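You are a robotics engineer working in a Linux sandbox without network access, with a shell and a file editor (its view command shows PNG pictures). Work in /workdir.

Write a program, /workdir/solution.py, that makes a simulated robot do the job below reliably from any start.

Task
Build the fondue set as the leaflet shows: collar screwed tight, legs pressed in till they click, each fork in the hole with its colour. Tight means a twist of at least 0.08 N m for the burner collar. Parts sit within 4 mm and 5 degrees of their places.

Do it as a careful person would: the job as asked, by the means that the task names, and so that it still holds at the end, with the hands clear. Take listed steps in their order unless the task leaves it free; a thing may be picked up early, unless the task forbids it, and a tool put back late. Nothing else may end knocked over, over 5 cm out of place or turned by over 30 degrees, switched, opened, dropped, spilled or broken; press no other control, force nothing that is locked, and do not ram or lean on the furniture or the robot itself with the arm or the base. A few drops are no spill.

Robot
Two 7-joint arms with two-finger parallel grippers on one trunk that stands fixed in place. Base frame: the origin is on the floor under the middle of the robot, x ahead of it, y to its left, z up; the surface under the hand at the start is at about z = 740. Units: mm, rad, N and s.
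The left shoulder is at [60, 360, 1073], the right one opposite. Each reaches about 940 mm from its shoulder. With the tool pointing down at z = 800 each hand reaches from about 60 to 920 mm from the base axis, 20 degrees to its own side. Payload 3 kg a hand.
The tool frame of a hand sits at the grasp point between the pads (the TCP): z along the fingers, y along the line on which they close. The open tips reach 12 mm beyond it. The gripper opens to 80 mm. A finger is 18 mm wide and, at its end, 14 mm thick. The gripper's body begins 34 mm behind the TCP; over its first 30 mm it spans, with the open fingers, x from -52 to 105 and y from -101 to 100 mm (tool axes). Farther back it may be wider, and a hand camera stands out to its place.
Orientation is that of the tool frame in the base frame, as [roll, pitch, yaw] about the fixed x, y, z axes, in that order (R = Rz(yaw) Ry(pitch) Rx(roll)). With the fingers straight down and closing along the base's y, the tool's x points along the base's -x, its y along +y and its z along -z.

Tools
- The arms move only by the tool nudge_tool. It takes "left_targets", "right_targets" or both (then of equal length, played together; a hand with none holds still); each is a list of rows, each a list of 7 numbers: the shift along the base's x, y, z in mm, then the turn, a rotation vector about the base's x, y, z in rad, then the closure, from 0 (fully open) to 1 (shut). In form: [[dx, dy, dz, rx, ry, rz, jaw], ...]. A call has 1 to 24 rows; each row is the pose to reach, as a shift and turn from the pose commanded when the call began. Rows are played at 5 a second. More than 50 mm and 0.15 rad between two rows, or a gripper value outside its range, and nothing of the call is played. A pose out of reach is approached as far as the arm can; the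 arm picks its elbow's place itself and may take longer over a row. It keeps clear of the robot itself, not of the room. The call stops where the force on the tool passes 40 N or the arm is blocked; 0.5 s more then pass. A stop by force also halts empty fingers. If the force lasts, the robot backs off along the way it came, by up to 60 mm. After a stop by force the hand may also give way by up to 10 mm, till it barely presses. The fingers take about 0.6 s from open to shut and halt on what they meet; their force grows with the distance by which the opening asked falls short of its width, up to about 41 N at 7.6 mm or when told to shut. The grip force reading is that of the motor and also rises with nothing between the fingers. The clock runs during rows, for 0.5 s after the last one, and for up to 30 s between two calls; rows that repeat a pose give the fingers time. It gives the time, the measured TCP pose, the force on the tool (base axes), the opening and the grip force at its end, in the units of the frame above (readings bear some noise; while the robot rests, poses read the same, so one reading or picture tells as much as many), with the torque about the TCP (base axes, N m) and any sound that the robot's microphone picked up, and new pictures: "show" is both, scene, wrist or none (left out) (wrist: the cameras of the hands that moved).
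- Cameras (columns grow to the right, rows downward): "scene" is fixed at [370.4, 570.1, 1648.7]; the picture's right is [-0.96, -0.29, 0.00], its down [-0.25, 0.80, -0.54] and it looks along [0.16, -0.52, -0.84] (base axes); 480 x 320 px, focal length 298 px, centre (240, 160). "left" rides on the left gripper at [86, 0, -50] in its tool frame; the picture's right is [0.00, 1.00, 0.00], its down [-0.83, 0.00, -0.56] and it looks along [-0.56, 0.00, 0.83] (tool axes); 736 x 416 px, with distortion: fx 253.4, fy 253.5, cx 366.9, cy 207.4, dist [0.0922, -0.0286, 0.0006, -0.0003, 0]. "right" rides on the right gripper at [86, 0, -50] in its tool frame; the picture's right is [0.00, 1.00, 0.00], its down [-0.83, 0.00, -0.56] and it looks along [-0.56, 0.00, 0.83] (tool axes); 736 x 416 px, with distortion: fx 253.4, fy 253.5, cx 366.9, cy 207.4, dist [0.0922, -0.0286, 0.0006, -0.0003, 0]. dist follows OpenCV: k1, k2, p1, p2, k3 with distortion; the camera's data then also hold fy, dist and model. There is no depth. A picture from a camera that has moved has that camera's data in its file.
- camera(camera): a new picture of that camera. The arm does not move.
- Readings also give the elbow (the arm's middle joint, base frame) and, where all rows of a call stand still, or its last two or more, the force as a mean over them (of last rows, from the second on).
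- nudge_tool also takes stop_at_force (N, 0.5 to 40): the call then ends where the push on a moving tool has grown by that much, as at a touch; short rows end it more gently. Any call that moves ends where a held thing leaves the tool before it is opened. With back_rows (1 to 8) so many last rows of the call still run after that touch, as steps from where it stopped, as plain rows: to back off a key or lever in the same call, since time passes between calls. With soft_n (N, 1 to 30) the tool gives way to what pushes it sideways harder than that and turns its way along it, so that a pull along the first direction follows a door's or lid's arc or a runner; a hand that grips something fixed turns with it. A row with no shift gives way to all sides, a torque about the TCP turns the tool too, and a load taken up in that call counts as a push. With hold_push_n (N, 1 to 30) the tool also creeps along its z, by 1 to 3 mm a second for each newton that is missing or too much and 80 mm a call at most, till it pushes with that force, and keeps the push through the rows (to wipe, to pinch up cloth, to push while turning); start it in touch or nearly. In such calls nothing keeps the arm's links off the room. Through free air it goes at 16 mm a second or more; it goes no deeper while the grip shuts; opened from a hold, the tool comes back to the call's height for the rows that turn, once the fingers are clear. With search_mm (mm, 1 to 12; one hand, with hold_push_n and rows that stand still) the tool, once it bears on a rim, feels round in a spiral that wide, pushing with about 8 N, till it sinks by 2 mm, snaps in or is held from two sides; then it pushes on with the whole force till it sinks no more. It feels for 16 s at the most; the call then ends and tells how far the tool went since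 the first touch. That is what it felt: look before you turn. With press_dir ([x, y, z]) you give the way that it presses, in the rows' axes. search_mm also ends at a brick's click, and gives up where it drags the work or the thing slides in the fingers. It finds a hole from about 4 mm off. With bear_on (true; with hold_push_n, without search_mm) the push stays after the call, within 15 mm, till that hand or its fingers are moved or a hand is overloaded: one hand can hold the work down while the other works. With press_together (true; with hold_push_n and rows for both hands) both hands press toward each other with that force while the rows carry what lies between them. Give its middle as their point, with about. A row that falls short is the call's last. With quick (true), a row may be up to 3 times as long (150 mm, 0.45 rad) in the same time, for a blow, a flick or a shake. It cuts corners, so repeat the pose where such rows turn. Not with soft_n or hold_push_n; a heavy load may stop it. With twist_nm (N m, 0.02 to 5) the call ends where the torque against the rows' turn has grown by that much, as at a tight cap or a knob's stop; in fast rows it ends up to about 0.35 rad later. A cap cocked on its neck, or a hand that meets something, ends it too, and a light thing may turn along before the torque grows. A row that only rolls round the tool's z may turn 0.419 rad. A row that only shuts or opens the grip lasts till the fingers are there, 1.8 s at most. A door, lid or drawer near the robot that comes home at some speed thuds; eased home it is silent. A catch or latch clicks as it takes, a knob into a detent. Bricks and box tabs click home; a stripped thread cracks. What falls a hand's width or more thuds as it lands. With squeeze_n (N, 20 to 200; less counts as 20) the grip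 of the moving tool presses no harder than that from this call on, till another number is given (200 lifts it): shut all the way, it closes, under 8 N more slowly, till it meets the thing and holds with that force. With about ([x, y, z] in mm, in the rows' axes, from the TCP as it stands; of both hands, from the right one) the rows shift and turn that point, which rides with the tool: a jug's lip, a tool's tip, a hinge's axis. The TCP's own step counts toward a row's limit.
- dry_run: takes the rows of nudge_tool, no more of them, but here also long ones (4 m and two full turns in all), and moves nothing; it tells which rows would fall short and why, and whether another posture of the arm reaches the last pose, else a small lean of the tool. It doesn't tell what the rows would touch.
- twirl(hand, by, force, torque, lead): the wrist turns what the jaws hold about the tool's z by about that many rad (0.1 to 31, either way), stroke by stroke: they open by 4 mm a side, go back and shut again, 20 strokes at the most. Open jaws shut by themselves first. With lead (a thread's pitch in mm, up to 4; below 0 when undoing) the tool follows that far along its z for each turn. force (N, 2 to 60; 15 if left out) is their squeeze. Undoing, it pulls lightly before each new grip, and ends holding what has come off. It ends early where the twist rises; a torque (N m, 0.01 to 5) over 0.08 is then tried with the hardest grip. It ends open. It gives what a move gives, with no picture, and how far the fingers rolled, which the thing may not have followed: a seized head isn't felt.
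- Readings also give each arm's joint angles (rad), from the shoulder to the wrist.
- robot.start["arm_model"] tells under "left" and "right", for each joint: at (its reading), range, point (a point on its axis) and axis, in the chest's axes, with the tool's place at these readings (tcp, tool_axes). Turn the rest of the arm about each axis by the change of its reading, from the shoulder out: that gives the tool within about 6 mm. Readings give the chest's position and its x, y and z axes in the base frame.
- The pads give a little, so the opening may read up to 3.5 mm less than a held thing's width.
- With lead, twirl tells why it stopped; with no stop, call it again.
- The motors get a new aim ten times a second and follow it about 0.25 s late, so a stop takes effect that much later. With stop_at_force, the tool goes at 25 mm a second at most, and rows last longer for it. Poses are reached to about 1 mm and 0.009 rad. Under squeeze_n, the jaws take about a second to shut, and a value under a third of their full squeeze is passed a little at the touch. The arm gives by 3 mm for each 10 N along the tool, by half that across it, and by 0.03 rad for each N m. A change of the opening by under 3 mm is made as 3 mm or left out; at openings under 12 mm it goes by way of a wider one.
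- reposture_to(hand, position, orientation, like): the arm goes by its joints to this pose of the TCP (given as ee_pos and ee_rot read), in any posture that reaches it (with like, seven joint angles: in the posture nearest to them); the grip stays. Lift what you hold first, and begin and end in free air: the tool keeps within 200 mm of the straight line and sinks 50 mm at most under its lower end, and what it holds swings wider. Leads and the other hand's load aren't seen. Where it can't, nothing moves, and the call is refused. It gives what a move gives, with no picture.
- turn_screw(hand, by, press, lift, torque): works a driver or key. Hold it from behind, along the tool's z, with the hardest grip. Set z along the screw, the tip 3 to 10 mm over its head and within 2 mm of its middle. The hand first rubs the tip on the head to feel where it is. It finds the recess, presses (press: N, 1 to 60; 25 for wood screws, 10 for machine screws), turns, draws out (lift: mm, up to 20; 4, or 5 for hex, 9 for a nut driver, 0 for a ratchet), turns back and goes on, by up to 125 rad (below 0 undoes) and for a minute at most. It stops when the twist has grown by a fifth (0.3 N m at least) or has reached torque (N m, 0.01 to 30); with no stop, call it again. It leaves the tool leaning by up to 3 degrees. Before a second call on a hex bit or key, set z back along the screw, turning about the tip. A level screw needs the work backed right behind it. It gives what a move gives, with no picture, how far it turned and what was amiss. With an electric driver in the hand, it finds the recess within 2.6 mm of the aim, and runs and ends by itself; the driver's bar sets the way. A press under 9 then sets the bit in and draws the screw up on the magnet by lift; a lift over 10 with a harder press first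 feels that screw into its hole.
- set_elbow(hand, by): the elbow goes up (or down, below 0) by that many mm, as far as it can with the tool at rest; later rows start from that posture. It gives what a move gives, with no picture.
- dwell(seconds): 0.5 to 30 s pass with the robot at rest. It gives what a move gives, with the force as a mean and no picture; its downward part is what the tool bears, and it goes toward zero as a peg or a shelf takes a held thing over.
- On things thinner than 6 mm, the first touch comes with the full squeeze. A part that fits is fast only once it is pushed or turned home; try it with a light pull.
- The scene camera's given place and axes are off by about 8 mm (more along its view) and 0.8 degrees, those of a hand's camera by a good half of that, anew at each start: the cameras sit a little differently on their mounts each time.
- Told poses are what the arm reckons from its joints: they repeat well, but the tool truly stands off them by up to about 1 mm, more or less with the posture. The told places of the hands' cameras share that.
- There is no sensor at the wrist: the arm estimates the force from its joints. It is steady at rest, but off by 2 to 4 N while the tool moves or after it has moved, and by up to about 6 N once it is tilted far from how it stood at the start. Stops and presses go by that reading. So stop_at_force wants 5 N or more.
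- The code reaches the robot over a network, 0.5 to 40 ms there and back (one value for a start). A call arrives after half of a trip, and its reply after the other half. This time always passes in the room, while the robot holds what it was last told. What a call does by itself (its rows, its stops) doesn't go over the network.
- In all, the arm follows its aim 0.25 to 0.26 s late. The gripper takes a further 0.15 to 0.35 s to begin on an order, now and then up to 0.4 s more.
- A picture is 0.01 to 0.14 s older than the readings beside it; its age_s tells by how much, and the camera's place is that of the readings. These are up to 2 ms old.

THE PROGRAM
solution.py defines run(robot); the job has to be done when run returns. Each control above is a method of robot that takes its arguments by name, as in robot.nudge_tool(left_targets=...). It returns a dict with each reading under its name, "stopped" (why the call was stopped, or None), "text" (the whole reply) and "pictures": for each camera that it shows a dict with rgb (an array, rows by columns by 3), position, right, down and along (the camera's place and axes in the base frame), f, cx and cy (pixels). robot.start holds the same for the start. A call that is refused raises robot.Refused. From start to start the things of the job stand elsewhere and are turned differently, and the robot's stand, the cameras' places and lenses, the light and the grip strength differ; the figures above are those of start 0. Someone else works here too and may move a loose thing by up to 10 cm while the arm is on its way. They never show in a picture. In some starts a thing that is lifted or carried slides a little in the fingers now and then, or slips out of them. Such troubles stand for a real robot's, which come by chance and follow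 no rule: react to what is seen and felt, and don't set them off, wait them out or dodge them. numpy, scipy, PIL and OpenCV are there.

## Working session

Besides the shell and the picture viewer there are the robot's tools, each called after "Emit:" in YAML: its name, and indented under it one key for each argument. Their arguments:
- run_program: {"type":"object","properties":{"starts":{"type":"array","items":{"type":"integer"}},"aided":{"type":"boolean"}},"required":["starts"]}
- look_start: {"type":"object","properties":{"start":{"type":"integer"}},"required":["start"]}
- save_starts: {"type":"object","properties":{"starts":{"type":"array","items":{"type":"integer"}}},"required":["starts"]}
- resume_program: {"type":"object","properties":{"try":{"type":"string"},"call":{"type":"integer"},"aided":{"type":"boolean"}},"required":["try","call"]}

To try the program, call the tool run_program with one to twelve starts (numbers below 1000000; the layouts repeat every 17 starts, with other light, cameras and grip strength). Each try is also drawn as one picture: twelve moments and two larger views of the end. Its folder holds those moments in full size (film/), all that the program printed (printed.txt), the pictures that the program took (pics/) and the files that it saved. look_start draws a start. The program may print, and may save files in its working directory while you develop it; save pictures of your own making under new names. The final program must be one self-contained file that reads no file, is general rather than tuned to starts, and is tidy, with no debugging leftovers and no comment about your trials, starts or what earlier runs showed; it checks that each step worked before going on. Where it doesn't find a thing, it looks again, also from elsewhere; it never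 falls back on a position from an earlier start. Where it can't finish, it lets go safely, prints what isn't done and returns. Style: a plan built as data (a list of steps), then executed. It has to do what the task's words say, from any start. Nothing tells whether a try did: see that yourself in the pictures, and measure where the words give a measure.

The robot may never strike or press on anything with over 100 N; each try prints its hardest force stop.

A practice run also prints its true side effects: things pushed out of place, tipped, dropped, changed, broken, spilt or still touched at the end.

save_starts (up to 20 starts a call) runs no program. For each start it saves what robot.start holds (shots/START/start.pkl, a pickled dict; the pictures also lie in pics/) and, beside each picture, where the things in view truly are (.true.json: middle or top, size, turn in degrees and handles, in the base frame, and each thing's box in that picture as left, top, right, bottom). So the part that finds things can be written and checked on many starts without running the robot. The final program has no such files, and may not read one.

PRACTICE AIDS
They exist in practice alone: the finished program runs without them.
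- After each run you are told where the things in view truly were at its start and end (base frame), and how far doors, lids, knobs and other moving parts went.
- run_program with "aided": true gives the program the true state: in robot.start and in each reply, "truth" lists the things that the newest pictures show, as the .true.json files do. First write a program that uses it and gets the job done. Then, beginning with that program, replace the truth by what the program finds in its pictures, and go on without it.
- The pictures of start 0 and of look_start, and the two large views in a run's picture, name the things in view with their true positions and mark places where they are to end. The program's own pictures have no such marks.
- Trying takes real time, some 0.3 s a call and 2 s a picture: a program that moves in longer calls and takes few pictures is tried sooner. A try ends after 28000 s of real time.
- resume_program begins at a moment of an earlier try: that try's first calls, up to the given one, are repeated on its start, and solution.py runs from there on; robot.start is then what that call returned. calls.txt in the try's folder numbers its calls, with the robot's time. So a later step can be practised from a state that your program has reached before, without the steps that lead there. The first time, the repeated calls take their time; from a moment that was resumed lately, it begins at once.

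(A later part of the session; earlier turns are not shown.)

```bash
cd /workdir; cat src/00_head.py src/10_parts.py
```

```text
"""Builds the fondue set in the order of its leaflet.

The hand cameras are calibrated on the board, every part is found by matching a model of its edges
and colours, and PLAN (at the end of the file) is then worked off step by step.
Lengths are in mm, angles in rad, forces in N. A pose is a 4 x 4 matrix.
"""
from contextlib import contextmanager, suppress
from dataclasses import dataclass, field, replace
from functools import cached_property, partial
from itertools import product

import cv2
import numpy as np
from scipy.spatial import cKDTree
from scipy.spatial.transform import Rotation

X, Y, Z = np.eye(3)


class Trouble(Exception):
    """An action did not come out as it should."""


class Hopeless(Trouble):
    """Trying again is of no use as things stand."""


class Refusal(Trouble):
    """Something could not be done, but nothing has come to harm."""


# ------------------------------------------------------------------------------------------ geometry

def shift(x=0.0, y=0.0, z=0.0):
    """Translation; the arguments may be arrays, which gives a stack of poses."""
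    offset = np.stack(np.broadcast_arrays(x, y, z), -1)
    pose = np.tile(np.eye(4), offset.shape[:-1] + (1, 1))
    pose[..., :3, 3] = offset
    return pose


def turn(axis, angle=1.0):
    """Rotation by the vector axis * angle; an array of angles gives a stack of poses."""
    vector = np.asarray(angle, float)[..., None] * np.asarray(axis, float)
    pose = np.tile(np.eye(4), vector.shape[:-1] + (1, 1))
    pose[..., :3, :3] = Rotation.from_rotvec(vector.reshape(-1, 3)).as_matrix().reshape(vector.shape + (3,))
    return pose


def inverse(pose):
    return np.linalg.inv(pose)


def apply(pose, points):
    return rotate(pose, points) + pose[..., None, :3, 3]


def rotate(pose, vectors):
    return np.asarray(vectors) @ np.swapaxes(pose[..., :3, :3], -1, -2)


def spot(pose):
    return pose[..., :3, 3]


def length(vectors):
    return np.linalg.norm(vectors, axis=-1)


def unit(vectors):
    return vectors / np.maximum(length(vectors), 1e-9)[..., None]


def turn_between(start, end):
    """Rotation vector, in base axes, that takes one orientation to the other."""
    return Rotation.from_matrix(end[..., :3, :3] @ np.swapaxes(start[..., :3, :3], -1, -2)).as_rotvec()


def heading(pose):
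    """The turn about the vertical that is left of a pose once its lean is taken out."""
    return np.arctan2(pose[..., 1, 0] - pose[..., 0, 1], pose[..., 0, 0] + pose[..., 1, 1])


def lean(pose):
    return np.arccos(np.clip(pose[..., 2, 2], -1, 1))


def raised(pose, height):
    return shift(z=height) @ pose


def swung(pose, rotation, pivot):
    """The pose turned about a point by a rotation vector in base axes."""
    return shift(*pivot) @ turn(rotation) @ shift(*-pivot) @ pose


def spread_over(start, end, gap):
    return np.linspace(start, end, max(2, int(np.ceil(np.max(length(np.atleast_1d(np.subtract(end, start)))) / gap)) + 1))


def box_skin(low, high, gap=5.0):
    """Points on the surface of a box."""
    grid = np.stack(np.meshgrid(*(spread_over(a, b, gap) for a, b in zip(low, high))), -1).reshape(-1, 3)
    return grid[(np.isclose(grid, low) | np.isclose(grid, high)).any(1)]


def hoop(radius, z, count, x=0.0, y=0.0, first=0.0):
    angle = first + np.arange(count) * 2 * np.pi / count
    return np.c_[x + radius * np.cos(angle), y + radius * np.sin(angle), np.full(count, float(z))]


def lathe_skin(*profile, gap=5.0):
    """Points on the surface that a profile of (radius, z) corners sweeps about the z axis."""
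    outline = np.concatenate([spread_over(a, b, gap) for a, b in zip(profile, profile[1:])])
    return np.concatenate([hoop(r, z, int(2 * np.pi * r / gap) + 1) for r, z in outline])


DOWN = turn(Y, np.pi)


# --------------------------------------------------------------------------------------------- parts

WIRE = 2


def edge_rows(points, tangents, facing, limb, tone):
    """Edge points: place, direction, the way the face looks, a rod's radius, and which side is brighter.

    Seen from the camera, tone +1 means brighter on the right of the direction (outside a circle or rod),
    0 means either way, and WIRE stands for a rod so thin that it shows as a line.
    """
    count = len(points)
    return np.c_[points, np.broadcast_to(tangents, (count, 3)), np.broadcast_to(facing, (count, 3)),
                 np.full(count, float(limb)), np.full(count, float(tone))]


def circle(radius, z, x=0.0, y=0.0, tone=0, half=0, count=0):
    """A level circle seen from above, or only its near (half=1) or far (half=-1) half."""
    radial = hoop(1, 0, count or int(np.clip(radius * 1.5, 8, 48)))
    return edge_rows(radial * radius + (x, y, z), np.cross(Z, radial), half * radial if half else Z, 0, tone)


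def line(start, end, tone=0, facing=Z, limb=0.0, gap=5.0):
    marks = spread_over(np.array(start, float), end, gap)
    return edge_rows((marks[1:] + marks[:-1]) / 2, unit(marks[-1] - marks[0]), facing, limb, tone)


def rod(start, end, radius, tone=0, gap=5.0):
    """The two outlines of a cylinder, wherever they lie for the camera."""
    return np.r_[line(start, end, tone, 0, radius, gap), line(end, start, tone, 0, radius, gap)]


def post(radius, low, high, x=0.0, y=0.0, tone=0, gap=5.0):
    return rod((x, y, low), (x, y, high), radius, tone, gap)


def frame(x0, x1, y0, y1, z, tone=0, gap=8.0):
    corners = [(x0, y0, z), (x1, y0, z), (x1, y1, z), (x0, y1, z)]
    return np.concatenate([line(a, b, tone, gap=gap) for a, b in zip(corners, corners[1:] + corners[:1])])


def flanks(x, y, low, high, count=8):
    """The upright and lower edges of the four sides of a block."""
    corners, up = np.array([(-x, -y, low), (x, -y, low), (x, y, low), (-x, y, low)]), (high - low) * Z
    return np.concatenate([line(p, q, facing=unit(np.cross(b - a, Z)), gap=np.clip(length(q - p) / count, 5, 10))
                           for a, b in zip(corners, np.roll(corners, -1, 0)) for p, q in ((a, b), (a, a + up), (b, b + up))])


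@dataclass(eq=False)
class Kind:
    """What a part looks like and how much room it takes, in its own frame."""
    name: str
    skin: np.ndarray
    outlines: list = ()
    swatches: list = ()             # (colour, points); a part without a hub is searched for by the first point
    rest: np.ndarray = field(default_factory=shift)     # its pose when it is laid out on a top at z = 0
    folds: int = 1                  # it looks the same so many times in a turn; 0 if it is round
    swing: float = np.pi            # how far it may be turned either way
    hub: int = 0                    # so many of its first outlines are round about z; it is searched for by those
    awkward: bool = False           # it takes the other hand's camera to see how it lies in the fingers

    @cached_property
    def edges(self):
        return np.concatenate(self.outlines).astype(np.float32)

    @cached_property
    def middle(self):
        return (self.skin.min(0) + self.skin.max(0)) / 2

    @cached_property
    def radius(self):
        return length(self.skin - self.middle).max()


TABLE_LEVEL = 740.0
BOARD_TOP = 25.5
RECESS_DEPTH = 12.0
SOCKETS = [(x, y) for x in (45.3, -45.3) for y in (45.3, -45.3)]
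BOWL_RECESSES = [(x, -135.0) for x in (66.0, 0.0, -66.0)]
PINS = [(-58, 10.5), (-58, -10.5), (-88, 145), (88, 145)]
RAIL_HOLES = dict(zip(("red", "yellow", "green", "blue", "white", "purple"), np.arange(-65.0, 66, 26)))
LYING = turn(Y, -np.pi / 2)

BOARD = Kind(
    "board",
    np.concatenate([box_skin((-105, -175, -BOARD_TOP), (105, 175, 0))]
                   + [lathe_skin((3, 0), (3, 16)) + (x, y, 0) for x, y in PINS]),
    [circle(27.2, 0, tone=1), frame(-105, 105, -175, 175, 0, gap=10), flanks(105, 175, -22.2, 0),
     np.concatenate([circle(25.2, 0, x, y, tone=1) for x, y in BOWL_RECESSES]),
     np.concatenate([circle(7.85, 0, x, y, tone=1) for x, y in SOCKETS]),
     np.concatenate([circle(4.0, 0, x, y, tone=1) for x, y in SOCKETS])],
    [("wood", [(x, y, 0) for y in (-165, 165, 0) for x in (-92, 92)]),
     ("table", [(x, y, -BOARD_TOP) for x, y in ((0, 205), (0, -205), (140, 100), (140, -100), (-130, 100), (-130, -100))])],
    shift(z=BOARD_TOP), hub=1)

BURNER = Kind(
    "burner bowl",
    np.concatenate([lathe_skin((0, 0), (26.4, 0), (26.4, 26)), box_skin((-62, -6, 13), (-26, 6, 16)),
                    box_skin((-85, -6.5, 13), (-62, 6.5, 26))]),
    [circle(26.3, 25.9), circle(23.4, 26, tone=1), post(26.3, 4, 24),
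     line((-60, -6, 15.7), (-29, -6, 15.7), gap=4), line((-29, 6, 15.7), (-60, 6, 15.7), gap=4),
     rod((-83, 0, 20), (-64, 0, 20), 6.9, tone=1, gap=3)],
    [("black", [(-73, 0, 24), (-79, 0, 24), (-67, 0, 24)]), ("light", [(-73, 22, 10), (-73, -22, 10), (-104, 0, 10)])], hub=2)

CUP = Kind(
    "fuel cup", lathe_skin((0, 0), (22, 0), (22, 33), (0, 33)),
    [circle(22, 33), circle(20.2, 33, tone=1), post(22, 4, 31)],
    [("blue", np.r_[[(0, 0, 33)], hoop(15, 33, 6)])], folds=0)

COLLAR = Kind(
    "burner collar", lathe_skin((30, 0), (30, 25), (12.5, 25)),
    [circle(29.3, 24.9), circle(12.8, 25, tone=1), post(29.7, 3, 12), post(29.4, 20, 24, gap=2),
     np.concatenate([circle(2.3, 25, x, y, tone=1)[::2] for x, y, _ in hoop(20.7, 0, 12)])],
    [("dim", [(0, 0, 25)]), ("light", hoop(16, 25, 4))], folds=12)

SNUFFER = Kind(
    "snuffer", lathe_skin((0, 0), (11, 0), (11, 6), (17.4, 6), (17.4, 9), (8.2, 9), (8.2, 26), (0, 26)),
    [circle(17.4, 8.9), circle(16.9, 5.9, half=1), post(8, 10, 23, tone=1, gap=2.5), circle(7.2, 8.9, tone=1, half=1),
     circle(7.8, 25.4, tone=1, half=-1)],
    [("black", np.r_[[(0, 0, 22)], hoop(4, 24, 3)]), ("light", hoop(28, 5, 6))], folds=0)

LEG = Kind(
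    "stand leg", lathe_skin((0, 0), (3, 0), (3, 10), (6.2, 10), (6.2, 95), (3, 95), (3, 107), (0, 107)),
    [post(6.2, 12, 93, tone=1), circle(6.0, 10, tone=1, half=1, count=18), circle(6.2, 95, tone=1, half=-1, count=18), post(3, 97, 106, gap=2)],
    [("black", [(0, 0, z) for z in (52, 20, 36, 68, 84)])], folds=0)

RING = Kind(
    "pot ring",
    np.concatenate([lathe_skin((45, 0), (76, 0), (76, 9), (45, 9), (45, 0))]
                   + [apply(turn(Z, k * np.pi / 2), box_skin((58, -6, 9), (66, 6, 17))) for k in range(4)]),
    [circle(75.7, 9, tone=1, half=-1), circle(75.6, 0, tone=1, half=1), circle(45.4, 8.7, tone=-1, half=1), circle(45, 0.8, tone=-1, half=-1),
     np.concatenate([circle(3.6, 9, x, y, tone=1) for x, y in SOCKETS])],
    [("black", hoop(60, 9, 8)), ("light", np.r_[hoop(25, 0, 3), hoop(95, 0, 4)])], folds=4, hub=4)

POT = Kind(
    "cheese pot",
    np.concatenate([lathe_skin((0, 0), (54, 0), (67, 25), (72, 71.5)),
                    apply(shift(72, 0, 55) @ turn(Y, 1.41), lathe_skin((10, 0), (10, 80), (0, 80)))]),
    [circle(71.8, 70.9, half=-1), circle(68.6, 71.4, tone=-1), post(70.9, 56, 68, gap=3), rod((84, 0, 57), (147, 0, 67.4), 10.4, tone=1, gap=4)],
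    [("black", [(x, 0, 43 + x / 6) for x in (115, 95, 138)]), ("light", np.r_[[(115, 26, 60), (115, -26, 60)], hoop(40, 70, 5)])],
    hub=2, awkward=True)

BOWL = Kind(
    "pickle bowl", lathe_skin((0, 0), (24, 0), (24, 12), (28, 24), (28, 42)),
    [circle(27.7, 41.3, half=-1), circle(24.9, 42, tone=1), circle(23.7, 0.7, half=1), post(27.4, 24, 40, gap=3), post(23.8, 2, 11, gap=3)],
    [("beige", np.r_[[(0, 0, 42)], hoop(14, 42, 5)])], folds=0)

RAIL = Kind(
    "fork rail", box_skin((-100, -22, 0), (100, 22, 45)),
    [frame(-100, 100, -22, 22, 45),
     np.concatenate([circle(6.0, 45, x, y) for x in RAIL_HOLES.values() for y in (-13.5, 13.5)]),
     np.concatenate([circle(3.8, 45, x, tone=1) for x in RAIL_HOLES.values()]),
     circle(3.3, 45, -88, tone=1), circle(5.3, 45, 88, tone=1), flanks(100, 22, 0, 45)],
    [(colour, [(x, -13.5, 45), (x, 13.5, 45)]) for colour, x in RAIL_HOLES.items()])


def fork(colour):
    swatches = [(colour, [(0, 0, z) for z in (200, 191, 209)]), ("black", [(0, 0, z) for z in (152, 128, 178)])]
    return Kind(
        colour + " fork", lathe_skin((3.5, 0), (3.5, 25), (1.5, 30), (1.5, 120), (6.5, 122), (6.5, 215), (0, 215)),
        [post(6.0, 128, 183, tone=1), post(6.15, 187, 213), circle(6.2, 185.1, half=1, count=14), circle(5.4, 214.6, half=-1, count=16),
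         line((0, 0, 24), (0, 0, 116), WIRE, 0, gap=3.5), *(line((0, y, 2), (0, y, 18), WIRE, 0) for y in (-2.5, 2.5))],
        swatches[::-1] if colour == "white" else swatches, shift(z=20) @ LYING, folds=0, awkward=True)


FORKS = {colour: fork(colour) for colour in RAIL_HOLES}

RODS = (LEG, *FORKS.values())


def tumbled(kind, foot, *rims):
    """A round part as it looks from the side and from below, where its foot and its rims, each (radius, z), show."""
    edges = kind.edges.copy()
    edges[(edges[:, :2] * edges[:, 6:8]).sum(1) < 0, 6:9] = Z
    sole = circle(*foot)
    sole[:, 6:9] = -Z
    return replace(kind, outlines=[edges, sole, *(circle(*rim, half=1) for rim in rims)], swatches=[("any", [kind.middle])], hub=0)


TUMBLED = {BURNER: tumbled(BURNER, (26.3, 0), (26.3, 0), (26.3, 26)), CUP: tumbled(CUP, (22, 0), (22, 0), (22, 33)),
           COLLAR: tumbled(COLLAR, (29.7, 0), (29.7, 0), (29.3, 25)), SNUFFER: tumbled(SNUFFER, (11, 0), (11, 0)),
           BOWL: tumbled(BOWL, (23.7, 0), (27.7, 41.3))}
# A fallen leg is told from shadows by its colour alone; its ends differ only in their pegs.
FALLEN = {**TUMBLED, LEG: replace(LEG, outlines=LEG.outlines[:3], swatches=[("soot", LEG.swatches[0][1])])}

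LEAFLET = Kind(
    "leaflet", box_skin((0, -216, -3), (306, 216, 0), gap=7),
    [frame(0, 306, -216, 216, 0, gap=14), frame(13, 72, -178, -80, 0, tone=1, gap=6)],
    [("wood", [(x, y, 0) for x in (20, 64) for y in (-105, -150)]), ("white", [(42, y, 0) for y in (-195, -62, 100)])],
    turn(Y, -np.pi / 3), swing=0.4)

BLOCK_HOLES = [shift(x, 0, 7) for x in (-54, -18, 18, 54)]
LEG_BLOCK = Kind("leg block", box_skin((-72, -22, 0), (72, 22, 17)))
FULL_BLOCK = Kind(
    "block of legs", LEG_BLOCK.skin,
    [frame(-72, 72, -22, 22, 17)] + [LEG.edges + np.r_[spot(hole), np.zeros(8)] for hole in BLOCK_HOLES],
    [("black", [(x, 0, z) for z in (80, 35) for x in (-18, 54, -54, 18)]), ("wood", [(x, y, 17) for x in (-36, 36) for y in (-15, 15)])],
    folds=2)

FORK_IN_RACK = shift(141, 0, 20) @ LYING
FORK_RACK = Kind("fork rack", np.concatenate([box_skin((-42, -105, 0), (88, 105, 6))]
                                             + [box_skin((x, -105, 6), (x + 10, 105, 21)) for x in (-42, 78)]))
```

```bash
cd /workdir; cat src/50_grips.py src/55_fallen.py
```

```text
# --------------------------------------------------------------------------------------------- grips

@dataclass(eq=False)
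class Grip:
    pose: np.ndarray                # the tool's pose in the part's frame
    width: float                    # of the part between the pads
    opening: float                  # of the fingers on the way in and out
    cost: float


def grips(places, tips, width, spare, yaws=(0,), tilts=(0, 0.3, -0.3), cost=0.0):
    """Grips at each of the places (poses on the part's foot), with the fingertips at the height tips."""
    return [Grip(place @ shift(z=tips + 12 * np.cos(tilt) + 9 * abs(np.sin(tilt))) @ turn(Z, yaw) @ turn(Y, tilt) @ DOWN,
                 width, width + spare, cost + 1.5 * abs(tilt)) for place, yaw, tilt in product(places, yaws, tilts)]


def rim(radius, *degrees):
    """Places on a circle, with their y along the radius."""
    return [turn(Z, np.radians(angle - 90)) @ shift(y=radius) for angle in degrees]


def slant_grips(heights, degrees, width, spare, cost=0.0, yaws=(0,)):
    """Grips on a part's axis, from along it (0 degrees) to across it and beyond; above 0 the camera is toward its top."""
    return [Grip(shift(z=height) @ turn(Z, yaw) @ turn(Y, np.radians(angle)) @ DOWN @ shift(z=-4), width, width + spare,
                 cost + max(height - 170, 0) / 80) for height, angle, yaw in product(heights, degrees, yaws)]


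def lying_grips(heights, tilts, cost, yaws=(0, np.pi), tips=(1.7,)):
    """Grips on a leg or a fork that lies on a top, with the fingertips just clear of that."""
    return [replace(grip, pose=inverse(shift(height, 0, 6.2) @ LYING) @ grip.pose)
            for height, tip in product(heights, tips) for grip in grips(MIDDLE, tip, 12.4, 14, yaws, tilts, cost + tip - tips[0])]


MIDDLE, BOTH_WAYS = [np.eye(4)], (0, np.pi)
GRIPS = {
    BURNER: grips(MIDDLE, 15, 53, 16, np.radians([0, 30, -30, 180, 150, -150])),
    CUP: grips(MIDDLE, 25, 44, 16),
    COLLAR: grips(MIDDLE, 11, 58, 16, tilts=(0,)) + grips(MIDDLE, 11, 58, 16, tilts=(0.3, -0.3), cost=20),
    SNUFFER: grips(MIDDLE, 12, 16, 16),
    LEG: grips(MIDDLE, 68, 12.4, 14, tilts=(0, 0.25, -0.25)) + lying_grips((78,), (0, 0.35, -0.35, 0.7, -0.7), 2),
    RING: grips(rim(60, 22.5, 67.5), 2, 32, 14, BOTH_WAYS, (0, 0.15, -0.15)),
    # The pot's wall has twelve flats; on a corner between two, the pads would turn it.
    POT: [grip for degrees, cost in ((45, 0), (75, 0.3), (105, 0.3), (135, 0.3), (165, 0.9))
          for grip in grips(rim(68, degrees, -degrees), 52, 3, 18, BOTH_WAYS, cost=cost)],
    BOWL: grips(MIDDLE, 25, 56, 12, tilts=(0, 0.3, -0.3, 0.55, -0.55, 0.8, -0.8))
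    + grips(rim(26.4, 90), 27, 3, 12, BOTH_WAYS, cost=0.4),
    RAIL: [grip for x in (0, -20, -40, -55, -70, -85, 40, 55, 70, 85)
           for grip in grips([shift(x)], 24, 44, 14, BOTH_WAYS, (0, 0.35, -0.35, 0.6, -0.6, 0.8, -0.8), abs(x) / 30)],
    # At 74 degrees the hand's camera sees the tines and the hole between the fingers.
    **dict.fromkeys(FORKS.values(), slant_grips((203, 188, 170, 152, 137), (74,), 12.3, 7) + lying_grips((200, 175, 150), (-0.28,), 0.8, (0,))
                    + slant_grips((200, 145), (105, 90, 60, 45, -90, -70, -50), 12.3, 7, 3) + lying_grips((200, 150), (0, 0.5, -0.5), 3.5)),
}
GRIPS[RAIL] += [replace(grip, pose=grip.pose @ turn(X, side), cost=grip.cost + 1.5)
                for grip in GRIPS[RAIL] if grip.pose[2, 2] < -0.9 for side in (0.12, -0.12)]
# Grips that only serve to get a fallen part onto a clear spot, or back onto its foot.
SLANTS = [side * angle for side in (1, -1) for angle in (22, 30, 38, 46, 54, 64, 76, 90, 105, 120, 135, 150, 165, 180)]
RESCUE_GRIPS = {
    **GRIPS,
    BURNER: slant_grips((14,), SLANTS, 53, 14, 0, np.arange(24) * np.pi / 12),
    CUP: slant_grips((18,), SLANTS, 44, 14),
    COLLAR: slant_grips((14,), SLANTS, 58, 14, 0, (0, np.pi / 12)),
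    SNUFFER: slant_grips((21,), SLANTS, 16, 14) + slant_grips((8,), SLANTS, 34, 14, 1),
    BOWL: slant_grips((30, 21), SLANTS, 56, 14),
    LEG: lying_grips((16, 24, 35, 52, 70, 81, 89), np.linspace(-1, 1, 9), 0, tips=(1.7, 4.2)),
    **dict.fromkeys(FORKS.values(), lying_grips((130, 145, 160, 175, 190, 206), np.linspace(-1, 1, 9), 0, tips=(1.7, 4.2))),
}


def clear_of_itself(choices):
    """Leaves out the grips in which the hand would meet the part anywhere but between the fingers."""
    def fits(tree, grip):
        return tree.query(apply(grip.pose, PALM))[0].min() > 4 and tree.query(apply(grip.pose, hand_skin(grip.opening)))[0].min() > 1

    return {kind: list(filter(partial(fits, cKDTree(kind.skin)), choice)) for kind, choice in choices.items()}


GRIPS, RESCUE_GRIPS = clear_of_itself(GRIPS), clear_of_itself(RESCUE_GRIPS)
STANDOFF = 100.0
LEAST_SPARE = 6.0       # by so much the fingers are wider open than the part, where there is no room for more


class Stance:
    """The ways in which an arm might hold a part at one pose: each grip with each turn that leaves the part the same.

    The costs come from the joints at first; the clearance is added only for the ways that get checked.
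    """

    def __init__(self, room, kind, pose, choice, tried=()):
        self.room, self.choice = room, choice
        count = kind.folds or 24
        if not kind.folds and lean(pose) > 0.2:
            pose = pose @ turn(Z, np.arctan2(pose[2, 1], pose[2, 0]))
        self.poses = pose @ turn(Z, np.arange(count) * 2 * np.pi / count)
        self.tools = self.poses @ np.array([grip.pose for grip in choice])[:, None]
        self.costs, self.checked = np.full(self.tools.shape[:2], np.inf), set()
        self.postures = np.zeros(self.costs.shape + (2, 7))
        level = (self.tools[..., 2, 2] < 0.15) & (np.abs(self.tools[..., 2, 1]) < 0.13)
        if level.any():
            arm, tools = room.arm, self.tools[level]
            joints, leeway = arm.solve(tools)
            above, leeway_above = arm.track(raised(tools, STANDOFF), joints)
            leeway = np.minimum(leeway, leeway_above + 0.02)
            costs = 5 * np.maximum(0.35 - leeway, 0) + 0.1 * np.abs(joints[:, 6] - (arm.low[6] + arm.high[6]) / 2) - 0.2 * joints[:, 3]
            costs += 0.003 * np.maximum(-arm.side * spot(tools)[:, 1] - 100, 0)
            self.costs[level], self.postures[level] = np.where(leeway > 0.06, costs + 0.6, np.inf), np.stack([joints, above], 1)
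        self.costs += [[0.8 * tried.count((room.arm, grip))] for grip in choice]
        if kind in FORKS.values() and lean(pose) < 0.2:     # a fork stands steadiest if the hand is in line with the rail
            self.costs += 6 * np.abs(self.tools[..., :3, 1] @ room.scene.board.pose[:3, 0])

    def check(self, way):
        """Adds the clearance to the cost of a way; tells whether that was news."""
        if way in self.checked:
            return False
        self.checked.add(way)
        heights = np.array([3, 12, 35, 65, STANDOFF])
        low, high = self.postures[way]
        skin = hand_skin(self.choice[way[0]].width + LEAST_SPARE)
        gaps = self.room.gaps(raised(self.tools[way], heights), low + np.outer(heights / STANDOFF, high - low), skin, 12)
        clear = gaps.min() >= 2 and apply(self.tools[way], skin)[:, 2].min() > self.room.scene.floor + 0.5
        self.costs[way] += 0.2 * (12 - gaps[1:].min()) + max(4 - gaps.min(), 0) if clear else np.inf
        return True


@dataclass
class Hold:
    """A way to hold a part at a pose."""
    arm: Arm
    grip: Grip
    pose: np.ndarray
    posture: np.ndarray             # of the arm, STANDOFF above that
    cost: float


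def cheapest(*stances):
    """The Hold at the first stance whose grip suits all the stances best, or None."""
    first = stances[0]
    while True:
        totals = sum(stance.costs.min(1) for stance in stances) + [grip.cost for grip in first.choice]
        best = np.argmin(totals)
        if np.isinf(totals[best]):
            return None
        ways = [(best, np.argmin(stance.costs[best])) for stance in stances]
        if not any([stance.check(way) for stance, way in zip(stances, ways)]):
            return Hold(first.room.arm, first.choice[best], first.poses[ways[0][1]], first.postures[ways[0]][1], totals[best])


def best_of(holds):
    return min(filter(None, holds), key=lambda hold: hold.cost, default=None)


def free_spots(scene, thing, wish, pitch=None):
    """Poses in which the thing could rest on a clear part of the table, the nearest to a wished place first."""
    kind = thing.kind
    rest = turn(Y, np.pi / 2 * (kind in RODS) if pitch is None else pitch)
    rest = raised(rest, -apply(rest, kind.skin)[:, 2].min())
    yaws = np.arange(1 if kind.folds != 1 and lean(rest) < 0.1 else 12) * np.pi / 6
    x, y, yaw = (grid.ravel() for grid in np.meshgrid(np.arange(scene.low[0] + 50, 820, 35), np.arange(-560, 600, 35), yaws))
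    poses = shift(x, y, scene.level) @ turn(Z, yaw) @ shift(*-apply(rest, [kind.middle])[0, :2]) @ rest
    outline = apply(poses, kind.skin[::1 + len(kind.skin) // 40])
    tree = cKDTree(np.concatenate([other.cloud[::3, :2] for other in scene.others(thing)]))
    gaps = np.minimum(tree.query(outline[..., :2], distance_upper_bound=50)[0], outline[..., 0] - scene.low[0]).min(-1).clip(0, 50)
    costs = length(np.c_[x, y] - wish[:2]) - 4 * gaps
    return poses[gaps > 22][np.argsort(costs[gaps > 22])]


def some_of(spots, count):
    """The first few spots, and ever fewer of the later ones."""
    picks = (np.arange(count) ** 1.6).astype(int)
    return spots[picks[picks < len(spots)]]


def stances(scene, thing, pose, choice=None, obstacles=None):
    """The Stance of each arm at a pose of the thing."""
    return [Stance(Room(scene, arm, obstacles or scene.others(thing), mind_partner=False), thing.kind, pose,
                   choice or GRIPS[thing.kind], thing.tried if pose is thing.pose else ()) for arm in scene.arms]


def plan_carry(scene, thing, goal, later=None):
    """How to take a thing to its goal: (Hold, None), or (Hold, pose on the table) if it has to be set down first.

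    With later, the other things as they will stand by then, only such a first move is meant for now.
    """
    if thing.toppled:
        raise Refusal("it has fallen over")
    picks, puts = stances(scene, thing, thing.pose), stances(scene, thing, goal, obstacles=later)
    for put in puts:
        put.costs += max(thing.fitters.count(put.room.arm) - 1, 0)
    direct = best_of(map(cheapest, stances(scene, thing, thing.pose, obstacles=later) if later else picks, puts))
    firsts, lasts = best_of(map(cheapest, picks)), best_of(map(cheapest, puts))
    if not lasts:
        raise Hopeless("no hand can put it in place")
    if not firsts:
        raise Refusal("no hand can take it")
    best, stop, worth = direct, None, direct.cost - 1.2 if direct else np.inf
    for tried, pose in enumerate(some_of(free_spots(scene, thing, (thing.centre + spot(goal)) / 2 - (80, 0, 0)), 90)):
        if worth < lasts.cost + 0.7 + 0.05 * tried:
            break
        stops = stances(scene, thing, pose, obstacles=later)
        second = best_of(map(cheapest, stops, puts))
        if second and second.cost < worth:
            first = best_of(map(cheapest, picks, stances(scene, thing, pose) if later else stops))
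            if first and first.cost - firsts.cost < worth:
                best, stop, worth = first, pose, max(second.cost, first.cost - firsts.cost)
    if not best:
        raise Refusal("there is no way to carry it")
    return best, stop


def plan_rescue(scene, thing):
    """How to get a fallen thing onto a clear spot: (Hold, pose there), or None.

    A toppled one goes onto its foot, else onto the edge of that, from where it rights itself, else onto its side.
    """
    choice = RESCUE_GRIPS[thing.kind]
    picks = stances(scene, thing, thing.pose, choice)
    if not best_of(map(cheapest, picks)):
        return None
    wish = (thing.centre + (scene.low[0] + 180, 0, 0)) / 2
    upright = stances(scene, thing, free_spots(scene, thing, wish)[0], choice)
    for pitch in (0, 0.4, np.pi / 2) if thing.toppled else (None,):
        for pose in some_of(free_spots(scene, thing, wish, pitch), 20 if pitch else 8):
            stops = stances(scene, thing, pose, choice)
            hold = best_of(map(cheapest, picks, stops))
            if hold and (lean(pose) < 1 or not thing.toppled or best_of(map(cheapest, stops, upright))):
                return hold, pose
    return None


# ------------------------------------------------------------------------------------- fallen things

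def height_map(scene, thing, corner, shape, gap):
    """How high the things reach on which this one may land, on a grid; it may get under the ring, unless it is the pot."""
    points = np.concatenate([other.cloud for other in scene.others(thing, *scene.built(RING, POT) * (thing.kind is not POT))])
    cells = np.rint((points[:, :2] - corner) / gap).astype(int)
    inside = ((cells >= 0) & (cells < shape)).all(1)
    heights = np.full(shape, scene.level, np.float32)
    np.maximum.at(heights, tuple(cells[inside].T), points[inside, 2])
    return cv2.morphologyEx(heights, cv2.MORPH_CLOSE, np.ones((3, 3), np.uint8))


def let_sink(scene, thing):
    """Takes a fallen thing to lie on what was right under it, till it is found."""
    cloud, gap = thing.cloud, 3.0
    corner = cloud[:, :2].min(0)
    cells = np.rint((cloud[:, :2] - corner) / gap).astype(int)
    beneath = height_map(scene, thing, corner, cells.max(0) + 1, gap)[tuple(cells.T)]
    thing.pose = raised(thing.pose, min((beneath - cloud[:, 2]).max(), 0))


def attitudes(kind, step, steepest):
    """Poses of a part with its centre at the origin, about a step apart, that do not stand that centre too high."""
    quarter = int(np.pi / 2 / step) + 1
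    pitches = np.arange(-2 * quarter * kind.folds, 2 * quarter + 1) * np.pi / 2 / quarter
    pitched = turn(Y, pitches[np.abs(pitches) < steepest]) @ shift(*-kind.skin.mean(0))
    heights = -apply(pitched, kind.skin)[..., 2].min(-1)
    for pose in pitched[heights < heights.min() + 35]:
        count = int(4 * quarter * (kind.folds or np.sin(lean(pose)))) + 1
        yield from turn(Z, np.arange(count) * 2 * np.pi / count) @ pose


def landings(scene, thing, kind, low, high, gap):
    """Stacks of poses in which a thing could have come to rest within a rectangle: borne on all sides of its centre."""
    border, size = int(1.5 * kind.radius / gap) + 2, ((high - low) / gap).astype(int) + 1
    heights = height_map(scene, thing, low - border * gap, size + 2 * border, gap)
    for attitude in attitudes(kind, gap / kind.radius, 4 if thing.kind in (*TUMBLED, *RODS) else 0.6):
        skin = apply(attitude, kind.skin).astype(np.float32)
        skin = skin[np.argsort(skin[:, 2])]
        under = skin[np.unique(np.floor(skin[:, :2] / max(gap, kind.radius / 8)) @ (1, 1000), return_index=True)[1]]
        sectors = np.where(length(under[:, :2]) < 0.15 * kind.radius, 8, np.arctan2(under[:, 1], under[:, 0]) // (np.pi / 4) % 8).astype(int)
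        bearing = np.zeros((9, *size), np.float32)
        for (i, j), z, sector in zip(np.rint(under[:, :2] / gap).astype(int) + border, under[:, 2], sectors):
            np.maximum(bearing[sector], heights[i:i + size[0], j:j + size[1]] - z, out=bearing[sector])
        top = bearing.max(0)
        borne = bearing > top - 0.55 * gap
        steady = borne[8] | np.all([borne[np.arange(k, k + 4) % 8].any(0) for k in range(8)], 0)
        yield (shift(*(low + gap * np.argwhere(steady)).T, top[steady]) @ attitude).astype(np.float32)


def evidence(views, edges, poses):
    """How much speaks for each pose: edges that are borne out count for it, the others against."""
    return sum((support - 0.25) * share for support, share in (view.edge_support(edges, poses) for view in views)) / len(views)


def sift(views, kind, poses, count):
    """The likeliest of many poses, judged by ever more of the edges."""
    for (colour, points), view in product(kind.swatches if kind is not RAIL else (), views):
        poses = poses[view.colour_at(colour, apply(poses, points[:2])).mean(-1) > 0.45]
    merits, order = np.zeros(len(poses)), np.random.default_rng(0).permutation(len(kind.edges))
    for view, rows in zip(views * 3, np.split(order, np.cumsum([6, 6, 12, 24, 48]))):
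        if len(poses) > count and len(rows):
            merits = merits + len(rows) * evidence([view], kind.edges[rows], poses)
            best = np.argsort(-merits)[:max(count, len(poses) // 3)]
            poses, merits = poses[best], merits[best]
    return poses[:count]


def search_fallen(scene, thing, views, point, reach):
    """The evidence for the best pose of a thing that may lie in any way near a point, or in one of its places, and that pose."""
    kind = core = FALLEN.get(thing.kind, thing.kind)
    low, high = np.maximum(point[:2] - reach, scene.low), np.minimum(point[:2] + reach, scene.high)
    if thing.kind not in (RAIL, *RODS):
        width = kind.skin[:, 1].max() + 1
        core = Kind(kind.name, kind.skin[length(kind.skin[:, :2]) < width], [kind.edges[length(kind.edges[:, :2]) < width]], folds=0)
    gap = 3 + core.radius / 100
    scene.expose(views, thing)
    for view in views:
        if thing.kind is LEG:
            view.silhouette("soot")
        for other in scene.others(thing):
            if other.kind.outlines and (thing.kind is not LEG or "black" in dict(other.kind.swatches)):
                view.blank_out(other.kind.edges, other.pose)
    poses = thing.places + [pose for _, pose in search(views, thing.kind, raised(kind.rest, scene.level), low, high, 2) if thing.kind not in RODS]
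    if thing is not scene.board:
        landed = np.concatenate([sift(views, core, stack, 10) for stack in landings(scene, thing, core, low, high, gap)])
        spins = turn(Z, np.arange(0, 2 * np.pi, gap / kind.radius) if kind.folds else [0])
        if thing.kind in TUMBLED:
            spins = np.r_[spins, shift(z=2 * core.middle[2]) @ turn(X, np.pi) @ spins]
        for pose in landed[best_apart(core, landed, evidence(views, core.edges, landed), 14)]:
            poses.append(pose @ spins[np.argmax(evidence(views, kind.edges, pose @ spins))])
    known, found = cKDTree(np.concatenate([other.cloud for other in scene.others(thing, scene.board)])), [(0, None)]
    for pose in poses:
        guess = Guess(kind, pose, np.repeat((gap, gap / kind.radius), 3) * 0.7)
        home_in(views, guess, 3, 250)
        adjust(views, [guess], (2, 1.2))
        if np.mean(known.query(apply(guess.best, kind.skin))[0] < 3) < 0.3:
            tint = np.mean([[view.colour_at(colour, apply(guess.best, points)).mean() for colour, points in kind.swatches] for view in views])
            found.append((evidence(views, kind.edges, guess.best) * tint * (1.3 if lean(guess.best) < 0.1 else 1), guess.best))
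    return max(found, key=lambda each: each[0])


def settled(scene, kind, pose):
    """A measured pose, made exact where it is nearly that of a part that stands or lies on the table."""
    clearance = apply(pose, kind.skin)[:, 2].min() - scene.level
    if abs(clearance) < 5 and lean(pose) < 0.06:
        return shift(*spot(pose)[:2], scene.level) @ turn(Z, heading(pose)) @ kind.rest
    return raised(pose, -clearance) if clearance < 3 else pose


def find_again(scene, thing):
    """Searches around the place where a thing was, then all over the table; what turns up gets a second look."""
    def view_of(point, distances):
        with suppress(Refusal):
            views.append(look_at(scene, nearest_arm(scene, point), point, views[-1:], distances, 1.2))

    last = np.r_[thing.centre[:2], thing.cloud[:, 2].min() + 20]
    grid = [np.r_[x, y, scene.level + 20] for x in scene.low[0] + np.array([130, 390]) for y in np.arange(scene.low[1] + 130, scene.high[1], 260)]
    views = []
    for point in [last, last, *sorted(grid, key=lambda each: length(each - last))]:
        del views[0 if point is not last else 2:]
        for _ in range(2):
            view_of(point, (290, 340, 400))
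        weight, pose = search_fallen(scene, thing, views, point, 160) if len(views) > 1 else (0, None)
        if weight > 0.06:
            middle = apply(pose, [thing.kind.middle])[0]
            view_of(middle, (200, 260, 330))
            weight, pose = search_fallen(scene, thing, views, middle, 30)
        if weight > 0.1:
            thing.pose, thing.lost = settled(scene, thing.kind, pose), False
            return scene.place_board(scene.board.pose)
    raise Hopeless(f"the {thing.kind.name} cannot be found")
```

```bash
cd /workdir; cat src/60_skills.py
```

```text
# -------------------------------------------------------------------------------------------- skills

def track(scene, thing, views, mm=4.0, least=PRESENT):
    """Refits a thing near where it was, if the views bear that out; returns the guess."""
    kind = TUMBLED[thing.kind] if thing.toppled else thing.kind
    guess = scene.fit(views, Guess(kind, thing.pose, (mm, mm, 0.7, 0.005, 0.005, mm / kind.radius)), thing)
    if not guess.refuted(least):
        thing.pose = guess.best
        scene.place_board(scene.board.pose)
    return guess


def refresh(scene, view, *known):
    """Refits the loose things near the camera, which may have been nudged."""
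    for thing in scene.others(*known):
        if thing.seat is None and thing.kind.outlines and length(thing.centre - spot(view.camera)) < 260:
            track(scene, thing, [view], 1.5, SURE)


def slid_pose(arm, views, widest, farthest):
    """The likeliest pose of the held thing if it has slid down in the fingers, swung by up to the widest angle
    and slid toward the fingertips by up to the farthest way."""
    ranges = np.arange(-6, 36, 1.5), np.arange(-widest, widest, 0.02), np.arange(0, farthest + 1, 2)
    drop, swing, ahead = (grid.ravel() for grid in np.meshgrid(*ranges))
    slides = np.outer(drop, unit(-arm.pose[2, :3] * (1, 0, 1))) + np.outer(ahead, Z)
    poses = arm.pose @ shift(*slides.T) @ turn(Y, swing) @ inverse(arm.grip)
    return poses[np.argmax(likeness(views, arm.held.kind, poses, close=True) * fairness(views, arm.held, poses))]


def fairness(views, thing, poses):
    """Makes poses count for less where less of the thing would show than where it is thought to be."""
    shown, usual = (sum(view.edge_support(thing.kind.edges, each)[1] for view in views) for each in (poses, thing.pose))
    return np.minimum(1, shown / (usual + 1e-6))


def gauge_grip(scene, arm, views):
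    """Measures how the held thing lies in the fingers; returns the guess that fits. The first view is the hand's own."""
    thing, tool, alone, is_fork = arm.held, arm.pose, len(views) == 1, arm.held.kind in FORKS.values()
    if is_fork:
        views = views[1:]       # its own hand's camera sees it end on
        slack = (1.5, 0.7, 1.5, 0.03, 0.025, 0.03) if len(views) > 1 else (1.5, 0.4, 1.5, 0.004, 0.025, 0.004)
    else:
        slack = (2, 0.7, 2, 0.05, 0.04, 0.07) if arm.opening < 8 else (1.5, 0.5, 1.5, 0.012, 0.025, 0.012)
    kept = Guess(thing.kind, thing.pose, np.multiply(slack, (0.3, 1, 0.3, 0.7, 0.3, 0.7) if alone and arm.opening > 8 else 1), frame=tool)
    if alone and thing.kind.awkward:
        return kept
    guess, merit = kept, (scene.fit(views, kept, thing).merit or 0) * fairness(views, thing, kept.best)
    if len(views) > is_fork:
        looser = slack if is_fork else (*slack[:5], 0.07)
        slid = slid_pose(arm, views, 0.4 if alone else 1.2, 10 * is_fork)
        moved = scene.fit(views, Guess(thing.kind, slid, looser, frame=tool), thing)
        if (moved.merit or 0) * fairness(views, thing, moved.best) > max(merit + 0.1, PRESENT + 0.05):
            guess, merit = moved, moved.merit
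    if merit > LIKELY:
        arm.finds_held_at(guess.best)
    else:
        kept.change[:] = 0
    return guess


def widest_opening(scene, thing, hold):
    """The opening of the fingers for the way down to a thing, as wide as its neighbours allow."""
    room, openings = Room(scene, hold.arm, scene.others(thing), False), np.linspace(hold.grip.opening, hold.grip.width + LEAST_SPARE, 5)
    tools = raised(hold.pose @ hold.grip.pose, np.array([3, 12, 35]))
    gaps = np.array([room.distances(apply(tools, hand_skin(opening)), 3.5).min() for opening in openings])
    return openings[np.argmax(gaps > gaps[-1] - 0.1)]


def check_ends(view, leg):
    """Makes sure that a lying leg has its foot where it is thought to be: the peg there is the thicker one."""
    near, far = sorted((leg.pose, leg.pose @ shift(z=105) @ turn(X, np.pi)), key=lambda pose: length(spot(pose) - spot(view.camera)))
    _, pixels, normals, seen = view.trace(post(3.35, 2, 8, gap=0.7), near)
    excess = np.median(view.find_edges(pixels, 1.4 * normals, np.zeros(len(pixels)), 2.5)[0].reshape(2, -1), 1).mean()
    if seen.all() and leg.pose is not (near if excess > 0 else far):
        leg.pose = near if excess > 0 else far
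        raise Trouble("it lies the other way round")


def take_hold(scene, thing, hold):
    """Comes down on a thing, looking at it all the way, and grips it."""
    arm, grip, opening = hold.arm, hold.grip, widest_opening(scene, thing, hold)
    if any(each.held for each in scene.arms):
        raise Trouble("a hand is not free")
    park(scene, scene.partner(arm))
    thing.pose = planned = hold.pose
    thing.tried.append((arm, grip))
    thing.places.append(planned)
    arm.set_opening(opening)
    travel(scene, arm, raised(planned @ grip.pose, STANDOFF), hold.posture)
    above, least, views = thing.cloud[:, 2].max() - spot(planned @ grip.pose)[2] + 24, PRESENT - 0.07 * thing.doubts, []
    for height in (above, 0, 0):
        views = views[-1:] + [scene.look(arm)]
        seen = track(scene, thing, views[-1:], least=least)
        gone = (seen.merit or 0) < least if height else seen.refuted(min(least, ABSENT))
        if gone or length(thing.centre - apply(planned, [thing.kind.middle])[0]) > 10:
            thing.lost, thing.doubts = True, thing.doubts + 1
            raise Trouble("it is not where it was")
        track(scene, thing, views, 1.5)
        goal = raised(thing.pose @ grip.pose, height)
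        if height:
            refresh(scene, views[-1], thing)
            arm.move(goal)
        elif length(spot(goal) - spot(arm.pose)) > 1.5:
            over = raised(goal, spot(arm.pose)[2] - spot(goal)[2])
            if length(spot(over) - spot(arm.pose)) > 1.5:
                arm.move(over, 5)
            if arm.feel(goal):
                thing.lost = True
                raise Trouble("the fingers met something")
    if thing.kind is LEG and lean(thing.pose) > 0.6:
        check_ends(views[-1], thing)
    arm.set_opening(0, squeeze_n=20 if thing.kind is CUP else 200)
    if not max(grip.width - 5, 1.5) < arm.opening < grip.width + 4:
        arm.set_opening(opening)
        thing.lost = True
        raise Trouble("the fingers missed it")
    taken = inverse(thing.pose) @ arm.pose
    taken = taken @ shift(y=spot(inverse(taken) @ grip.pose)[1])
    arm.grip = swung(taken, np.cross(taken[:3, 1], unit(grip.pose[:3, 1] * (1, 1, 0))), spot(taken))
    arm.held, arm.span, arm.sounds = thing, arm.opening, ""


def pick(scene, thing, hold):
    take_hold(scene, thing, hold)
    hold.arm.move(raised(hold.arm.pose, 35), 12)
    view = scene.look(hold.arm)
    gauge_grip(scene, hold.arm, [view])
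    refresh(scene, view, thing)


def hold_at(scene, arm, goal):
    """How the arm can put the held thing at a goal as it lies in the fingers, or None."""
    room = Room(scene, arm, scene.others(arm.held), mind_partner=False)
    return cheapest(Stance(room, arm.held.kind, goal, [Grip(arm.grip, arm.opening - 2, arm.opening, 0)]))


def bring_over(scene, arm, goal, height):
    """Carries the held thing to a height above its goal; returns the goal, turned as suits the arm."""
    hold = hold_at(scene, arm, goal)
    if not hold:
        raise Trouble("it cannot be put there as it lies in the fingers")
    arm.held.places.append(hold.pose)
    travel(scene, arm, raised(hold.pose @ arm.grip, height), hold.posture)
    return hold.pose


def let_go(scene, arm):
    """Opens the fingers a little and, with the other hand out of the way, lifts them clear."""
    thing, arm.held = arm.held, None
    if arm.jaw == 1:
        arm.set_opening(arm.opening + 12)
    park(scene, scene.partner(arm))
    arm.move(raised(arm.pose, thing.cloud[:, 2].max() - spot(arm.pose)[2] + 60), 15)


def set_down(scene, arm, goal):
    """Puts the held thing on the table."""
    goal = bring_over(scene, arm, goal, 25)
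    gauge_grip(scene, arm, [scene.look(arm)])
    arm.move(raised(goal @ arm.grip, 8))
    arm.feel(raised(goal @ arm.grip, -4), 6, 2)
    arm.held.pose, arm.held.tried = goal, []
    let_go(scene, arm)


def put_aside(scene, arm):
    """Frees the hand: puts what it holds on the nearest clear part of the table that it can reach."""
    thing = arm.held
    goals = (goal for pitch in (None, np.pi / 2)[:1 + (thing.kind in TUMBLED)]
             for goal in some_of(free_spots(scene, thing, thing.centre, pitch), 100) if hold_at(scene, arm, goal))
    for _, goal in zip(range(3), goals):
        with suppress(Trouble):
            set_down(scene, arm, goal)
        if not arm.held:
            return


def abandon(scene, arm):
    """If the fingers pinch something, lowers it till it bears on what is under it, and opens them."""
    if arm.jaw == 1 and arm.opening > SHUT:
        arm.feel(raised(arm.pose, scene.level + 15 - spot(arm.pose)[2]), 6)
        arm.held = None
        arm.set_opening(arm.opening + 12)


def rescue(scene, thing):
    """Moves a thing that lies badly to a clear spot or, if no hand can do that, a loose part that lies close to it."""
    tree = cKDTree(thing.cloud)
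    gaps = {part: tree.query(part.cloud)[0].min() for part in scene.things if part.seat is None and part.kind in GRIPS}
    for part in sorted(gaps, key=gaps.get):
        if gaps[part] < 40 and (plan := plan_rescue(scene, part)):
            hold, stop = plan
            pick(scene, part, hold)
            set_down(scene, hold.arm, stop)
            return find_again(scene, part)
    raise Hopeless("no hand can take it")


def lift_clear(scene, arm):
    """Raises a hand that is near something; by feel, if no way up is sure to be free."""
    if Room(scene, arm, scene.others(arm.held)).gaps(arm.pose[None], arm.joints[None], moving_skin(arm), 20)[0] < 20:
        for goal in raised(arm.pose, np.array([100, 60, 30])):
            with suppress(Trouble):
                return travel(scene, arm, goal, arm.track(goal[None], arm.joints[None])[0][0])
        arm.feel(raised(arm.pose, 60))


def regain(scene, keep_hold):
    """After a mishap: lifts the hands, frees them unless they are to keep hold, and finds what has been lost."""
    for thing in scene.lost():
        let_sink(scene, thing)
    for arm in scene.arms:
        if not arm.held:
            abandon(scene, arm)         # the fingers may have caught the end of what slipped
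        lift_clear(scene, arm)
    for arm in scene.arms:
        if arm.held and not keep_hold:
            put_aside(scene, arm)
    for thing in scene.lost():
        find_again(scene, thing)


PATIENCE = 5400.0       # s after which nothing is tried a second time


def persist(scene, action, thing, *arguments, attempts=10):
    """Does something to a thing, with fresh attempts after mishaps."""
    for attempt in range(attempts):
        try:
            if attempt or scene.lost() or any(arm.held for arm in scene.arms):
                regain(scene, keep_hold=attempt % 2 == 1)
            return action(scene, thing, *arguments)
        except Trouble as trouble:
            print(f"Mishap with the {thing.kind.name}: {trouble}.")
            if attempt == attempts - 1 or isinstance(trouble, Hopeless) or scene.time > PATIENCE:
                raise
```

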